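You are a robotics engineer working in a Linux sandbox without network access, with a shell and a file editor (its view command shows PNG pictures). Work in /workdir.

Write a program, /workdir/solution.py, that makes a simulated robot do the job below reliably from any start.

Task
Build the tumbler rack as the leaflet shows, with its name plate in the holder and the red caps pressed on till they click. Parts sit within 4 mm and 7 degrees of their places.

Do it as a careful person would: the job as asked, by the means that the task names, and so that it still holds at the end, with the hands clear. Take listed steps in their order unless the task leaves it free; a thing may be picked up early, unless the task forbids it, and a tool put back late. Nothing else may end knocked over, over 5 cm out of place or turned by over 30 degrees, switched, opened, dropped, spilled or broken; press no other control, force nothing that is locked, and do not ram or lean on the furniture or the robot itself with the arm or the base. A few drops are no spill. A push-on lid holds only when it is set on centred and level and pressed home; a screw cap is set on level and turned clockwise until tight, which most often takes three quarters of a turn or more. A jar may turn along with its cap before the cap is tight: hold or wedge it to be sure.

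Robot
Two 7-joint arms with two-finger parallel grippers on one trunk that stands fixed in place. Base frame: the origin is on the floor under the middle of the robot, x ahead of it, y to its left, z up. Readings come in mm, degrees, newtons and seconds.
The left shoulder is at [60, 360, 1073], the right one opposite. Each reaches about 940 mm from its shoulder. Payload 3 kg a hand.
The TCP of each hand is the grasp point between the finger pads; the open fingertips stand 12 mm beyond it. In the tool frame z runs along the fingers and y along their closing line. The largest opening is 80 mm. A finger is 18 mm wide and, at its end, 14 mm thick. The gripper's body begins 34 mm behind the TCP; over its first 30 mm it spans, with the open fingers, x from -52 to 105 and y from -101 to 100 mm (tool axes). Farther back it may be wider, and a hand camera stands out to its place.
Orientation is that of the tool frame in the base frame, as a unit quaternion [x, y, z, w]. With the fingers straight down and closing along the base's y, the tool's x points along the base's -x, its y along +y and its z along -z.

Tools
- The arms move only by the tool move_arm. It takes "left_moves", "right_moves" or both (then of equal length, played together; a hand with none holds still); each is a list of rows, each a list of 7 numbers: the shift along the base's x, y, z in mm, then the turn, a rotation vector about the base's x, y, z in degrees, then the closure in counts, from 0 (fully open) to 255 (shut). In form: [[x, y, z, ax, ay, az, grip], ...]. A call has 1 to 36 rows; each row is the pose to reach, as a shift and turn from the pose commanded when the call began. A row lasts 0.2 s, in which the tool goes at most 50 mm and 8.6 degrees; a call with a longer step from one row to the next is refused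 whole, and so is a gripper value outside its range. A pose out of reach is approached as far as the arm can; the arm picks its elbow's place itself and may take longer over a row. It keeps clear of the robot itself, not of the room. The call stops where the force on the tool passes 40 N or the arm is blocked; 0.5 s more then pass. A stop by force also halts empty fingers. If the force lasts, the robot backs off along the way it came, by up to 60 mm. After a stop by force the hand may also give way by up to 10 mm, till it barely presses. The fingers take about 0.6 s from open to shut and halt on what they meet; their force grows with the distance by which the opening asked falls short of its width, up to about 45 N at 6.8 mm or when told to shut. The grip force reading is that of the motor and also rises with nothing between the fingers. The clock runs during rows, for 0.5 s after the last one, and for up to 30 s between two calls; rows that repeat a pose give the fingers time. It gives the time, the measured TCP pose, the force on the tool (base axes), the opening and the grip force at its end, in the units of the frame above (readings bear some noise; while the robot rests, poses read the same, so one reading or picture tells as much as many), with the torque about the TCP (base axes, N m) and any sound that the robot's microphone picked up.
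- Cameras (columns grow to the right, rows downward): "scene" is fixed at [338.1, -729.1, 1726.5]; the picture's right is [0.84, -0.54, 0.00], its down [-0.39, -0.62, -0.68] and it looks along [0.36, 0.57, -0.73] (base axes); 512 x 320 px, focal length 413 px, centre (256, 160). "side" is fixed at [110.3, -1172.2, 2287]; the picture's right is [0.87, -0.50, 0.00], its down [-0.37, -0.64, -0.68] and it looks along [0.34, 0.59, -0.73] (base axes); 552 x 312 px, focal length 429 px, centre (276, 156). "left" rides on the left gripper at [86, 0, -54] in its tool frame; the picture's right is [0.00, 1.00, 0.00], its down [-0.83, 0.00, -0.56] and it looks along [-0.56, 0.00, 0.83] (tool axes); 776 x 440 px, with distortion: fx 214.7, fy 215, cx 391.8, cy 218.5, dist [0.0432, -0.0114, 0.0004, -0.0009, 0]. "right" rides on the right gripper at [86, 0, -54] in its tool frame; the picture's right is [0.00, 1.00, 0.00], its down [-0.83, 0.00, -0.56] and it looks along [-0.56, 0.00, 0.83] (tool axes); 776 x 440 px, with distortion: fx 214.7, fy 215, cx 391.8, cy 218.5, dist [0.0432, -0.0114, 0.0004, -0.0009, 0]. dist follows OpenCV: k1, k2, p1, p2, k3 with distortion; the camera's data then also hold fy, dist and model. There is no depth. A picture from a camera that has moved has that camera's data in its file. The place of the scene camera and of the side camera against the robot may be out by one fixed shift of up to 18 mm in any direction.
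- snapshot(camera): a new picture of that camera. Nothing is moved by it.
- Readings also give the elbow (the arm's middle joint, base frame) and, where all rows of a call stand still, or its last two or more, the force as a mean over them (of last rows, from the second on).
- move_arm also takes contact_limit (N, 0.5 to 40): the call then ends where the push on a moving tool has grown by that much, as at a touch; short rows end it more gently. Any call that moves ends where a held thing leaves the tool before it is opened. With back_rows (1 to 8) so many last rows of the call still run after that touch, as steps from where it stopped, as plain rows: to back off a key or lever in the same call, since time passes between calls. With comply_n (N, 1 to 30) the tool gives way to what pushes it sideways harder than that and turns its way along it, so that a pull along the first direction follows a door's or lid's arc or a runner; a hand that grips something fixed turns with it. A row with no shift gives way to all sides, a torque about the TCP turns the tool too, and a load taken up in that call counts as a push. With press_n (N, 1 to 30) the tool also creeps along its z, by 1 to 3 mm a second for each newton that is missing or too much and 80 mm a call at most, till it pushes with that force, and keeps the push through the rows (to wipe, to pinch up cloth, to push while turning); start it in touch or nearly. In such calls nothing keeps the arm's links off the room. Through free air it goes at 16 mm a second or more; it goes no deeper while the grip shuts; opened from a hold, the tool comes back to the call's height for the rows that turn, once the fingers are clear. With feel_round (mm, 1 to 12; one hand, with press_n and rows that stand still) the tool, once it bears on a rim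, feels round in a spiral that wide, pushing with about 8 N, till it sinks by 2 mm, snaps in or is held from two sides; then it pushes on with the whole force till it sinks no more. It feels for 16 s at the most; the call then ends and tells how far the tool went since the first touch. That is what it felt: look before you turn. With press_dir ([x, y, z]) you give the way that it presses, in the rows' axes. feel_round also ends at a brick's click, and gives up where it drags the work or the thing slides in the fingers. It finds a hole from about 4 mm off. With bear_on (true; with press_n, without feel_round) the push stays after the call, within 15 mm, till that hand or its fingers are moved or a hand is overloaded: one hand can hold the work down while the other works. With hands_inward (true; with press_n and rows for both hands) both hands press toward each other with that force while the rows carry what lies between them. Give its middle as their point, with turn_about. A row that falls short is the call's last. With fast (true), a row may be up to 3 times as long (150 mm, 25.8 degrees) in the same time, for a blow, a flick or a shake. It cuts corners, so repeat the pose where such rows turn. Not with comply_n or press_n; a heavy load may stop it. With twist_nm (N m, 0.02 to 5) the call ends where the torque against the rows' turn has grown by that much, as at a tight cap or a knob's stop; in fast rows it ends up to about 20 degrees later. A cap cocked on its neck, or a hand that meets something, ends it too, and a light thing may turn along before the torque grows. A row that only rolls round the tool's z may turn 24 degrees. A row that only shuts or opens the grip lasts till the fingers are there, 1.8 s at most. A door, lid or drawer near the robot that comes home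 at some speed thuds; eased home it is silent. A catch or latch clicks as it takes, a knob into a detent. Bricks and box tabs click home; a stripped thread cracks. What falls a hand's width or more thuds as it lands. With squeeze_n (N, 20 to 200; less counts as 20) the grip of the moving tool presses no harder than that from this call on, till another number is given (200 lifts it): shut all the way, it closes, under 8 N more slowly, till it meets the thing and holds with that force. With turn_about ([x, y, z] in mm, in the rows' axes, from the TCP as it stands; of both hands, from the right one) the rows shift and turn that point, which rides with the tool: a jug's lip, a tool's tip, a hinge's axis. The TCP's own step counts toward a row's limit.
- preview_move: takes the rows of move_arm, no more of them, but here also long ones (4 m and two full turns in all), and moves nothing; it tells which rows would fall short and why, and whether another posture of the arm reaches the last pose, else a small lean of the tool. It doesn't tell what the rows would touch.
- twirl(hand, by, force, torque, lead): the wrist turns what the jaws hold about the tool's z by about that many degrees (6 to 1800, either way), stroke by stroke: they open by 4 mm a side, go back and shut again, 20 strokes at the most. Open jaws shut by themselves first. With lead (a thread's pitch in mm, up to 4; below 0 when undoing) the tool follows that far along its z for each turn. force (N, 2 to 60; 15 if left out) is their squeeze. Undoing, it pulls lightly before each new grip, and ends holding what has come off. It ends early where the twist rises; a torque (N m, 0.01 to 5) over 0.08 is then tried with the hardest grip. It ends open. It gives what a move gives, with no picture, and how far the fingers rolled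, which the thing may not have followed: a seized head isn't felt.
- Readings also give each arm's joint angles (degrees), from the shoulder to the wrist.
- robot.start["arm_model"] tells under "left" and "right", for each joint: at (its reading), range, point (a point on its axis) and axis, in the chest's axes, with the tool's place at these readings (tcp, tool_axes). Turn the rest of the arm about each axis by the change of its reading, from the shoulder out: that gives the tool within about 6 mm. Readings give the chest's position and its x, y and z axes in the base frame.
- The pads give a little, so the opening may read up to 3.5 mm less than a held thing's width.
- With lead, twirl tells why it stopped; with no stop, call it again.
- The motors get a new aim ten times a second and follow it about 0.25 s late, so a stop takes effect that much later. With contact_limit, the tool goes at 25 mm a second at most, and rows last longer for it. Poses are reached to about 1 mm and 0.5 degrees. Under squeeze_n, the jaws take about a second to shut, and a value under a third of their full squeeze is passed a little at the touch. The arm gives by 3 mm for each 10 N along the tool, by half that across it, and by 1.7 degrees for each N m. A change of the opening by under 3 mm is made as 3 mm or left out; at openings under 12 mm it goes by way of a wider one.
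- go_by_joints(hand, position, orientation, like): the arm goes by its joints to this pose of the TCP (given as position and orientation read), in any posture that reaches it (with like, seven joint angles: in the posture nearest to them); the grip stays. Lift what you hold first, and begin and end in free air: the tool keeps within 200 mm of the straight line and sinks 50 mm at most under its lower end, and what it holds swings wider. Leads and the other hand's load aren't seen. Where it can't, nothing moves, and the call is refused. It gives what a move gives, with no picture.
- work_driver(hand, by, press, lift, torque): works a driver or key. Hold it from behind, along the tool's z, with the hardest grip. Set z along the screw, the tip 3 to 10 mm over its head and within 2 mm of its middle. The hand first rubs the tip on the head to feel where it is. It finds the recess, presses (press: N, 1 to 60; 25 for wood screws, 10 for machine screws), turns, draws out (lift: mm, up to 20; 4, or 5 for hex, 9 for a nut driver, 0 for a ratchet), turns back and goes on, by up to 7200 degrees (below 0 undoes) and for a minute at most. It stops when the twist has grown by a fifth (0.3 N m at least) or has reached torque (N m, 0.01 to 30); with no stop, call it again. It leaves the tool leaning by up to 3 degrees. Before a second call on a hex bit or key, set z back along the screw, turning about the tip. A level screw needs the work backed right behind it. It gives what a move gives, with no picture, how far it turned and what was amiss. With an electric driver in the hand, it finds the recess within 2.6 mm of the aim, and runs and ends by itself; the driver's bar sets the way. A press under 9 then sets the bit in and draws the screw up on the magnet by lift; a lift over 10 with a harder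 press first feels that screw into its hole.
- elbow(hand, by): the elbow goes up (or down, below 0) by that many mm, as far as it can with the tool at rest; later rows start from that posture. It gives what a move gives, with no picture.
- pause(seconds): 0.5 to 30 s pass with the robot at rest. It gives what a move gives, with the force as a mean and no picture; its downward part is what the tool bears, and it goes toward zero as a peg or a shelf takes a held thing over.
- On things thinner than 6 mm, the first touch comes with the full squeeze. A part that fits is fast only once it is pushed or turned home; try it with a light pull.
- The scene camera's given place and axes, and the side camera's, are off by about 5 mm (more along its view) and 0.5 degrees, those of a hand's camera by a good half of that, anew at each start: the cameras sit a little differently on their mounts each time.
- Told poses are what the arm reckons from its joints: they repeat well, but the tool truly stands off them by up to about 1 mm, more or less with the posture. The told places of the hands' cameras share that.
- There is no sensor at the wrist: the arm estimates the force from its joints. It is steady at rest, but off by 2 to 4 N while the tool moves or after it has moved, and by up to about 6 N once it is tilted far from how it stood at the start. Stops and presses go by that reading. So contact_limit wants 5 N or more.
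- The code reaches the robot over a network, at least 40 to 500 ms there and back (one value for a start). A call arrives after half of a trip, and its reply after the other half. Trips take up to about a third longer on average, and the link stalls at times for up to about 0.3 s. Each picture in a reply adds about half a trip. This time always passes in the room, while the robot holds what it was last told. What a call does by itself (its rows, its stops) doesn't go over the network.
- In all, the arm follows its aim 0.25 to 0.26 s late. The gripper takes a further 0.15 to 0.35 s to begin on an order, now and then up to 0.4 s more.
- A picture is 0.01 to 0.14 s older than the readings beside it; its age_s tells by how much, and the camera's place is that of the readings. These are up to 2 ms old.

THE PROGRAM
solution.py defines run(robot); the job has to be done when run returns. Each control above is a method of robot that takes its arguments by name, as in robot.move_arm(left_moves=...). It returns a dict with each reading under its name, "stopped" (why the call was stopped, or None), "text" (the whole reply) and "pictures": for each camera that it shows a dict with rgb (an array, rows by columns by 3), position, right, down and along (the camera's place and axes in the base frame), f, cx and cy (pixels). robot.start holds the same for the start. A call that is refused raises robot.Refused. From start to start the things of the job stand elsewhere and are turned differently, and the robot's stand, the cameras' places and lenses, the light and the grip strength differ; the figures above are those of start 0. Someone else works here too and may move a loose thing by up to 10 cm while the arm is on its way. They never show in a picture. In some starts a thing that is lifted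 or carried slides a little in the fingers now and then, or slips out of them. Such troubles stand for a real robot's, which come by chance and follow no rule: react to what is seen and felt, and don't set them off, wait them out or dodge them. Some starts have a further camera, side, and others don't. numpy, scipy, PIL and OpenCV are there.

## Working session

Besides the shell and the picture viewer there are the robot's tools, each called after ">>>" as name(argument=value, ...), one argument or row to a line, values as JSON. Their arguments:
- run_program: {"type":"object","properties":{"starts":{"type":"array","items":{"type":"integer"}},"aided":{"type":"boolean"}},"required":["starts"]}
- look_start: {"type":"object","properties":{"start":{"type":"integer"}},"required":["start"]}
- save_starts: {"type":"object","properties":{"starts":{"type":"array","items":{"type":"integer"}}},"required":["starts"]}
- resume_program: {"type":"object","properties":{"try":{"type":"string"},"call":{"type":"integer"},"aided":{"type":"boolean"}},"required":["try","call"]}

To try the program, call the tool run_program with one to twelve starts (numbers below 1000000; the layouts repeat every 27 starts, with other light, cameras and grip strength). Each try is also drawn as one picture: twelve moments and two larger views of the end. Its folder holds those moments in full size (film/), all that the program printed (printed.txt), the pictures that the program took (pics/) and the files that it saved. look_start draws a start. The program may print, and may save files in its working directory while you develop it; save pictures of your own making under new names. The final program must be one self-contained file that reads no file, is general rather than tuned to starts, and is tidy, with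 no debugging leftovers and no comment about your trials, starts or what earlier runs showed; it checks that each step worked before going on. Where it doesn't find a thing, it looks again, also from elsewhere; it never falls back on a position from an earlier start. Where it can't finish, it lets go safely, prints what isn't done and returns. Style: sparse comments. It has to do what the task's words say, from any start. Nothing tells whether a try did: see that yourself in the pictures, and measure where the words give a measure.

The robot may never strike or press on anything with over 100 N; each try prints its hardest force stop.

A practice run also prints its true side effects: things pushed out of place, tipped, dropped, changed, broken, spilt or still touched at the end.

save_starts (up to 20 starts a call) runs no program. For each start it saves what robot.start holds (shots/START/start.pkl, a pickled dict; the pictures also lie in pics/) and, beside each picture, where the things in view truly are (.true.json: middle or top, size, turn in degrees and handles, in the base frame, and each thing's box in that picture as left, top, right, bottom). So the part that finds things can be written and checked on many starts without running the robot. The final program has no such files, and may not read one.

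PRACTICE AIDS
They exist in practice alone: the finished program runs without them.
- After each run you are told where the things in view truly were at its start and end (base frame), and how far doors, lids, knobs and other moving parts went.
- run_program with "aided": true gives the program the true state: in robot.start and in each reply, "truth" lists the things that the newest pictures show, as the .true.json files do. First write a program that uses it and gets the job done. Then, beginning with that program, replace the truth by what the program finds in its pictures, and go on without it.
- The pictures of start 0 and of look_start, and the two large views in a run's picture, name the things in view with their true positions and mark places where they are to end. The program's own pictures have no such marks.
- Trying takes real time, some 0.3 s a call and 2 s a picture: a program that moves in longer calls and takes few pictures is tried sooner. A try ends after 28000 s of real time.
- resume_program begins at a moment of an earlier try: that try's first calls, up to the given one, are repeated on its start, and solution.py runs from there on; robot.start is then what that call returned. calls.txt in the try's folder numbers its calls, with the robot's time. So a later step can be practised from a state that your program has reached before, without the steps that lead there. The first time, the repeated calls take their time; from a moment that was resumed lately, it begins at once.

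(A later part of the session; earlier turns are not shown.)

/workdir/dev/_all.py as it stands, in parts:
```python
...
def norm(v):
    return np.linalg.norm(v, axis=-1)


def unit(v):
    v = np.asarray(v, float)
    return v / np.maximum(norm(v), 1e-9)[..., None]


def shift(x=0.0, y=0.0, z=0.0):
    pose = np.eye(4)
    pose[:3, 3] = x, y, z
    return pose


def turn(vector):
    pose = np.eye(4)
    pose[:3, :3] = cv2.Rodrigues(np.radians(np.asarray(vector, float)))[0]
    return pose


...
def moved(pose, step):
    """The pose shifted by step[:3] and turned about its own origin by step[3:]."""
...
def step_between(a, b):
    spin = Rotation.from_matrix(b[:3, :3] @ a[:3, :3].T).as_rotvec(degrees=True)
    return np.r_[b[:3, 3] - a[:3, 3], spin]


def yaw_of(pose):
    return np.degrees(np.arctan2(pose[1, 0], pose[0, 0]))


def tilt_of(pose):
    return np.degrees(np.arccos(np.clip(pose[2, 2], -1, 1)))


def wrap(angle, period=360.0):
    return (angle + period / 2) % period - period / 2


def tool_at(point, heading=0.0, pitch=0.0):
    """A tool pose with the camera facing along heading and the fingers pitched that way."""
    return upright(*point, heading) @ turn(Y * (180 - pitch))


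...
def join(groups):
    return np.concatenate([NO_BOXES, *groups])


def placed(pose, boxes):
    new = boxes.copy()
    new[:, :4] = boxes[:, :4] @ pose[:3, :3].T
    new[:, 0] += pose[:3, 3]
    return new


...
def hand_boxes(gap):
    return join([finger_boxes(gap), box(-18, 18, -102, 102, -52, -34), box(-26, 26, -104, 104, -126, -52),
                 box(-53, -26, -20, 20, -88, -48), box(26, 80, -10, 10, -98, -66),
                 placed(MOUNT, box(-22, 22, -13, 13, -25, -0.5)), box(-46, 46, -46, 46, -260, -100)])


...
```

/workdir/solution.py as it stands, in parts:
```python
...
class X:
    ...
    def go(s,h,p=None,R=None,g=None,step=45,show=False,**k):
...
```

View /workdir/v/a.png

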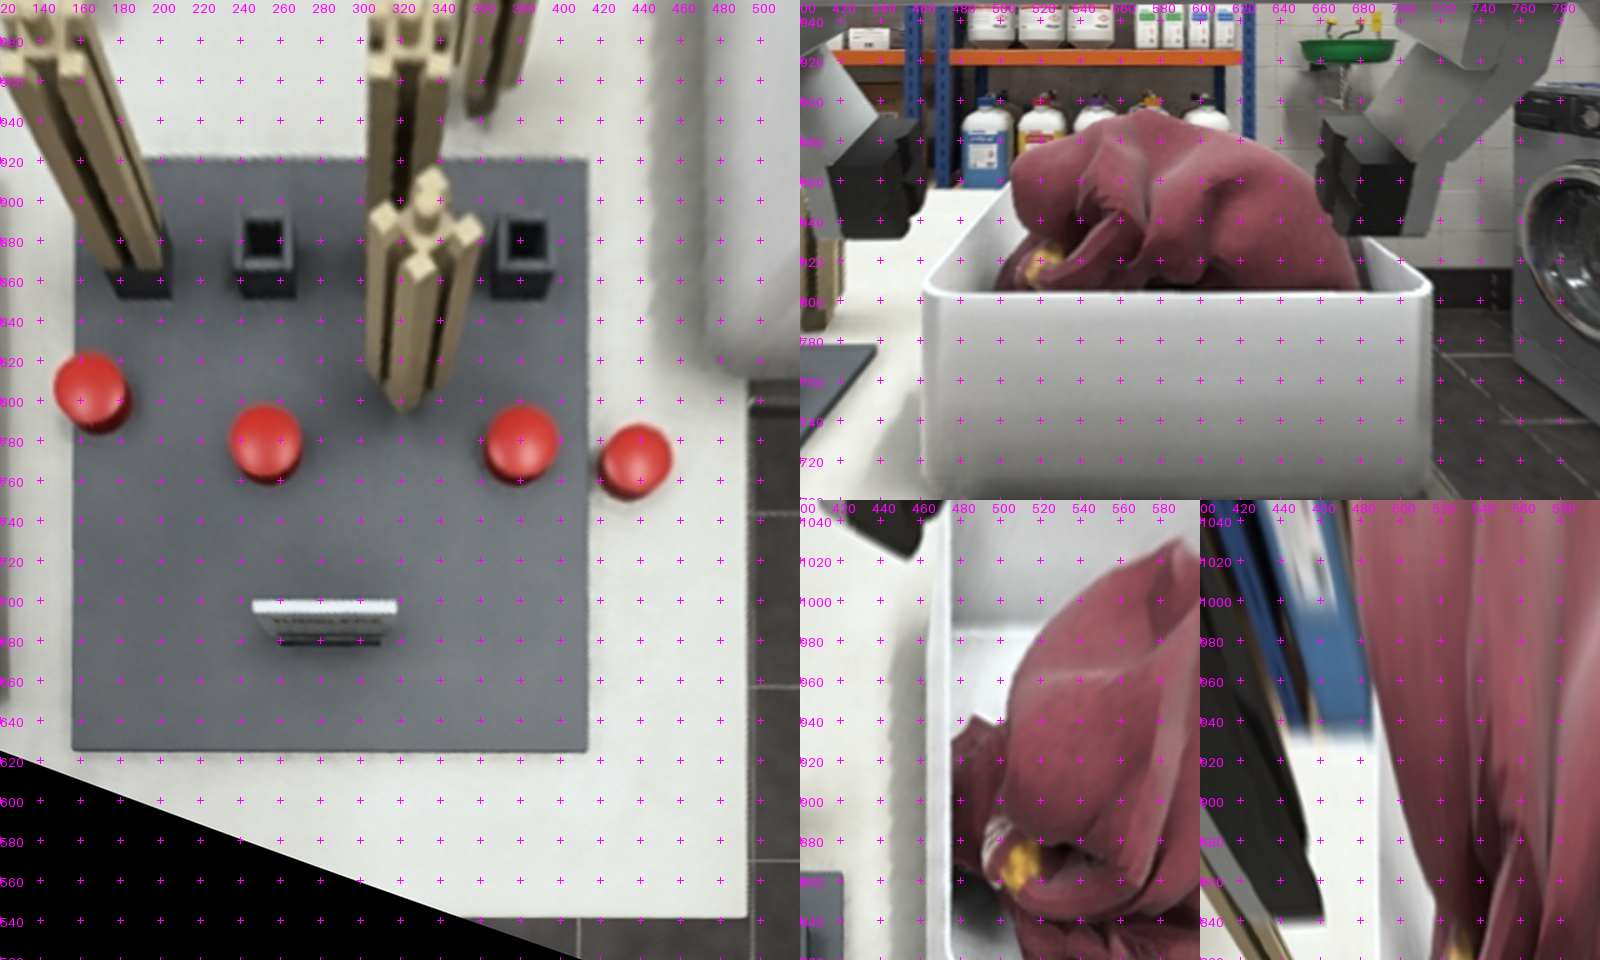

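```bash
cd /workdir/src; cat > 50_arms.py <<'E'
# ---------------------------------------------------------------- arms

SHOULDER = {hand: np.array([60.0, 360.0 * side, 1073.0]) for hand, side in SIDE.items()}
FULL_STRETCH = 719.3
OPEN = 80.0


def wrist_of(hand, tool):
    axis = tool[:3, 2]
    behind = tool[:3, 3] - 207 * axis
    toward = SHOULDER[hand] - behind
    return behind + 88 * unit(toward - axis * (toward @ axis))


def spare_reach(hand, tool):
    return FULL_STRETCH - norm(wrist_of(hand, tool) - SHOULDER[hand])


def spare_roll(hand, tool):
    toward = (wrist_of(hand, tool) - tool[:3, 3]) @ tool[:3, :3]
    return 164 - abs(wrap(SIDE[hand] * np.degrees(np.arctan2(toward[1], toward[0])) + 45))


def arm_boxes(hand, tool):
    """Rough boxes round the wrist and the forearm."""
    wrist, behind = wrist_of(hand, tool), tool[:3, 3] - 207 * tool[:3, 2]
    span = SHOULDER[hand] - wrist
    elbow = wrist + 0.55 * span + Z * np.sqrt(max(0.0, 393 ** 2 - (0.55 * norm(span)) ** 2))
    boxes = []
    for a, b, half in ((behind, wrist, 46), (wrist, elbow, 50)):
        along = unit(b - a)
        across = unit(np.cross(along, Z + 1e-3))
        boxes.append([(a + b) / 2, along, across, np.cross(along, across), [norm(b - a) / 2 + 35, half + 20, half]])
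    return np.array(boxes)


def lean_and_heading(hand, tool):
    """Splits a tool's turn; the heading is counted the way round that the wrist can go."""
    lean = unit(np.cross(-Z, tool[:3, 2])) * np.degrees(np.arccos(np.clip(-tool[2, 2], -1, 1)))
    out = tool[:3, 3] - SHOULDER[hand]
    easy = np.degrees(np.arctan2(out[1], out[0])) - 45 * SIDE[hand]
    return np.r_[lean, easy + wrap(yaw_of(turn(-lean) @ tool) + 180 - easy)]


def way(hand, poses, stride=45.0, twist=8.0):
    """Evenly spaced poses along the legs between the given ones, without the first."""
    steps = []
    for a, b in zip(poses, poses[1:]):
        start, end = (np.r_[pose[:3, 3], lean_and_heading(hand, pose)] for pose in (a, b))
        change = end - start
        count = int(max(norm(change[:3]) / stride, (norm(change[3:6]) + abs(change[6])) / twist)) + 1
        for k in range(1, count + 1):
            at = start + change * k / count
            steps.append(shift(*at[:3]) @ turn(at[3:6]) @ tool_at((0, 0, 0), at[6]))
    return steps


class Arms:
    def __init__(self, robot):
        self.robot, self.reading = robot, robot.start
        self.aim = {hand: self.tool(hand) for hand in HANDS}
        self.opening = {hand: OPEN for hand in HANDS}
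        self.heard = ""

    def tool(self, hand):
        pose = shift(*self.reading[hand + "_position"])
        pose[:3, :3] = Rotation.from_quat(self.reading[hand + "_orientation"]).as_matrix()
        return pose

    def gap(self, hand):
        return self.reading[hand + "_finger_gap"]

    def force(self, hand):
        return np.array(self.reading[hand + "_force"])

    def boxes(self, hand):
        return join([placed(self.tool(hand), hand_boxes(self.gap(hand))), arm_boxes(hand, self.tool(hand))])

    def rows(self, hand, poses):
        counts = int(round(255 * (1 - self.opening[hand] / OPEN)))
        return [[*map(float, step_between(self.aim[hand], pose)), counts] for pose in poses]

    def play(self, poses, **options):
        """Runs the poses given for each hand; returns why it stopped early, or None."""
        length = max(len(p) for p in poses.values())
        poses = {hand: p + p[-1:] * (length - len(p)) for hand, p in poses.items()}
        for first in range(0, length, 36):
            batch = {hand: p[first:first + 36] for hand, p in poses.items()}
            self.reading = self.robot.move_arm(**{h + "_moves": self.rows(h, p) for h, p in batch.items()}, **options)
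            self.heard += self.reading["text"]
            stopped = self.reading["stopped"]
            LOG.move(self, batch, options)  # DEV
            for hand, p in batch.items():
                lag = step_between(p[-1], self.tool(hand))
                lost = stopped or norm(lag[:3]) > 2.5 or norm(lag[3:]) > 1.2
                self.aim[hand] = moved(p[-1], lag * (1.0 if lost else 0.3))
            if stopped:
                return stopped
        return None

    def move(self, hand, *poses, stride=45.0, **options):
        return self.play({hand: way(hand, [self.aim[hand], *poses], stride)}, **options)

    def move_both(self, poses):
        return self.play({hand: way(hand, [self.aim[hand], *p]) for hand, p in poses.items()})

    def nudge(self, hand, step, **options):
        return self.move(hand, moved(self.aim[hand], np.asarray(step, float)), **options)

    def grip(self, hand, opening):
        self.opening[hand] = float(np.clip(opening, 0, OPEN))
        self.play({hand: [self.aim[hand]]})

    def can_follow(self, hand, poses):
        steps = way(hand, [self.aim[hand], *poses], 250, 40)
        try:
            return "short" not in self.robot.preview_move(**{hand + "_moves": self.rows(hand, steps)})["text"]
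        except self.robot.Refused:
            return False


E
cat > 01_dev.py <<'E'
import pickle, time  # DEV
np.set_printoptions(suppress=True, precision=1, linewidth=200)  # DEV
class _Log:  # DEV
    n = 0; calls = 0; t0 = time.time()  # DEV
    def move(s, arms, batch, options):  # DEV
        r = arms.reading  # DEV
        extra = [l for l in r['text'].split('\n') if not l.startswith(('left_', 'right_', 'chest', 'time_s', 'left joints', 'right joints', 'stops so'))]  # DEV
        for h, p in batch.items():  # DEV
            print('      t%.0f' % r['time_s'], h[0], len(p), p[-1][:3, 3], lean_and_heading(h, p[-1])[[0, 1, 3]].round(), 'err', step_between(p[-1], arms.tool(h)), 'F', arms.force(h), 'gap', arms.gap(h), 'q', np.round(r[h + '_joint angles']).astype(int), options or '', ' | '.join(e[:160] for e in extra), flush=True)  # DEV
    def save(s, tag, **data):  # DEV
        s.n += 1; pickle.dump(data, open('d%03d_%s.pkl' % (s.n, tag), 'wb')); print('      saved', s.n, tag)  # DEV
    def __call__(s, *a):  # DEV
        print(*['%.2f' % x if isinstance(x, float) else ('%s yaw %.1f tilt %.1f' % (x[:3, 3], yaw_of(x), tilt_of(x)) if getattr(x, 'shape', 0) == (4, 4) else x) for x in a], flush=True)  # DEV
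LOG = _Log()  # DEV
E
cd ..; cat src/[0-9]*.py > solution.py; cat >> solution.py <<'E'
def run(robot):
    a=Arms(robot)
    def snap(h):
        LOG.save(h,hand=h,picture=robot.snapshot(camera=h)['pictures'][h],tool=a.tool(h),gap=a.gap(h),other=a.boxes(OTHER[h]))
    a.move_both({'right':[tool_at((620,-170,985),20)],'left':[tool_at((620,170,985),-20)]}); snap('right'); snap('left')
    a.move_both({'right':[tool_at((700,-530,985),40)],'left':[tool_at((720,340,985),0)]}); snap('right'); snap('left')
    a.move('right',tool_at((810,-300,985),0)); snap('right')
    print(time.time()-LOG.t0)
E
```

```text
(no output)
```

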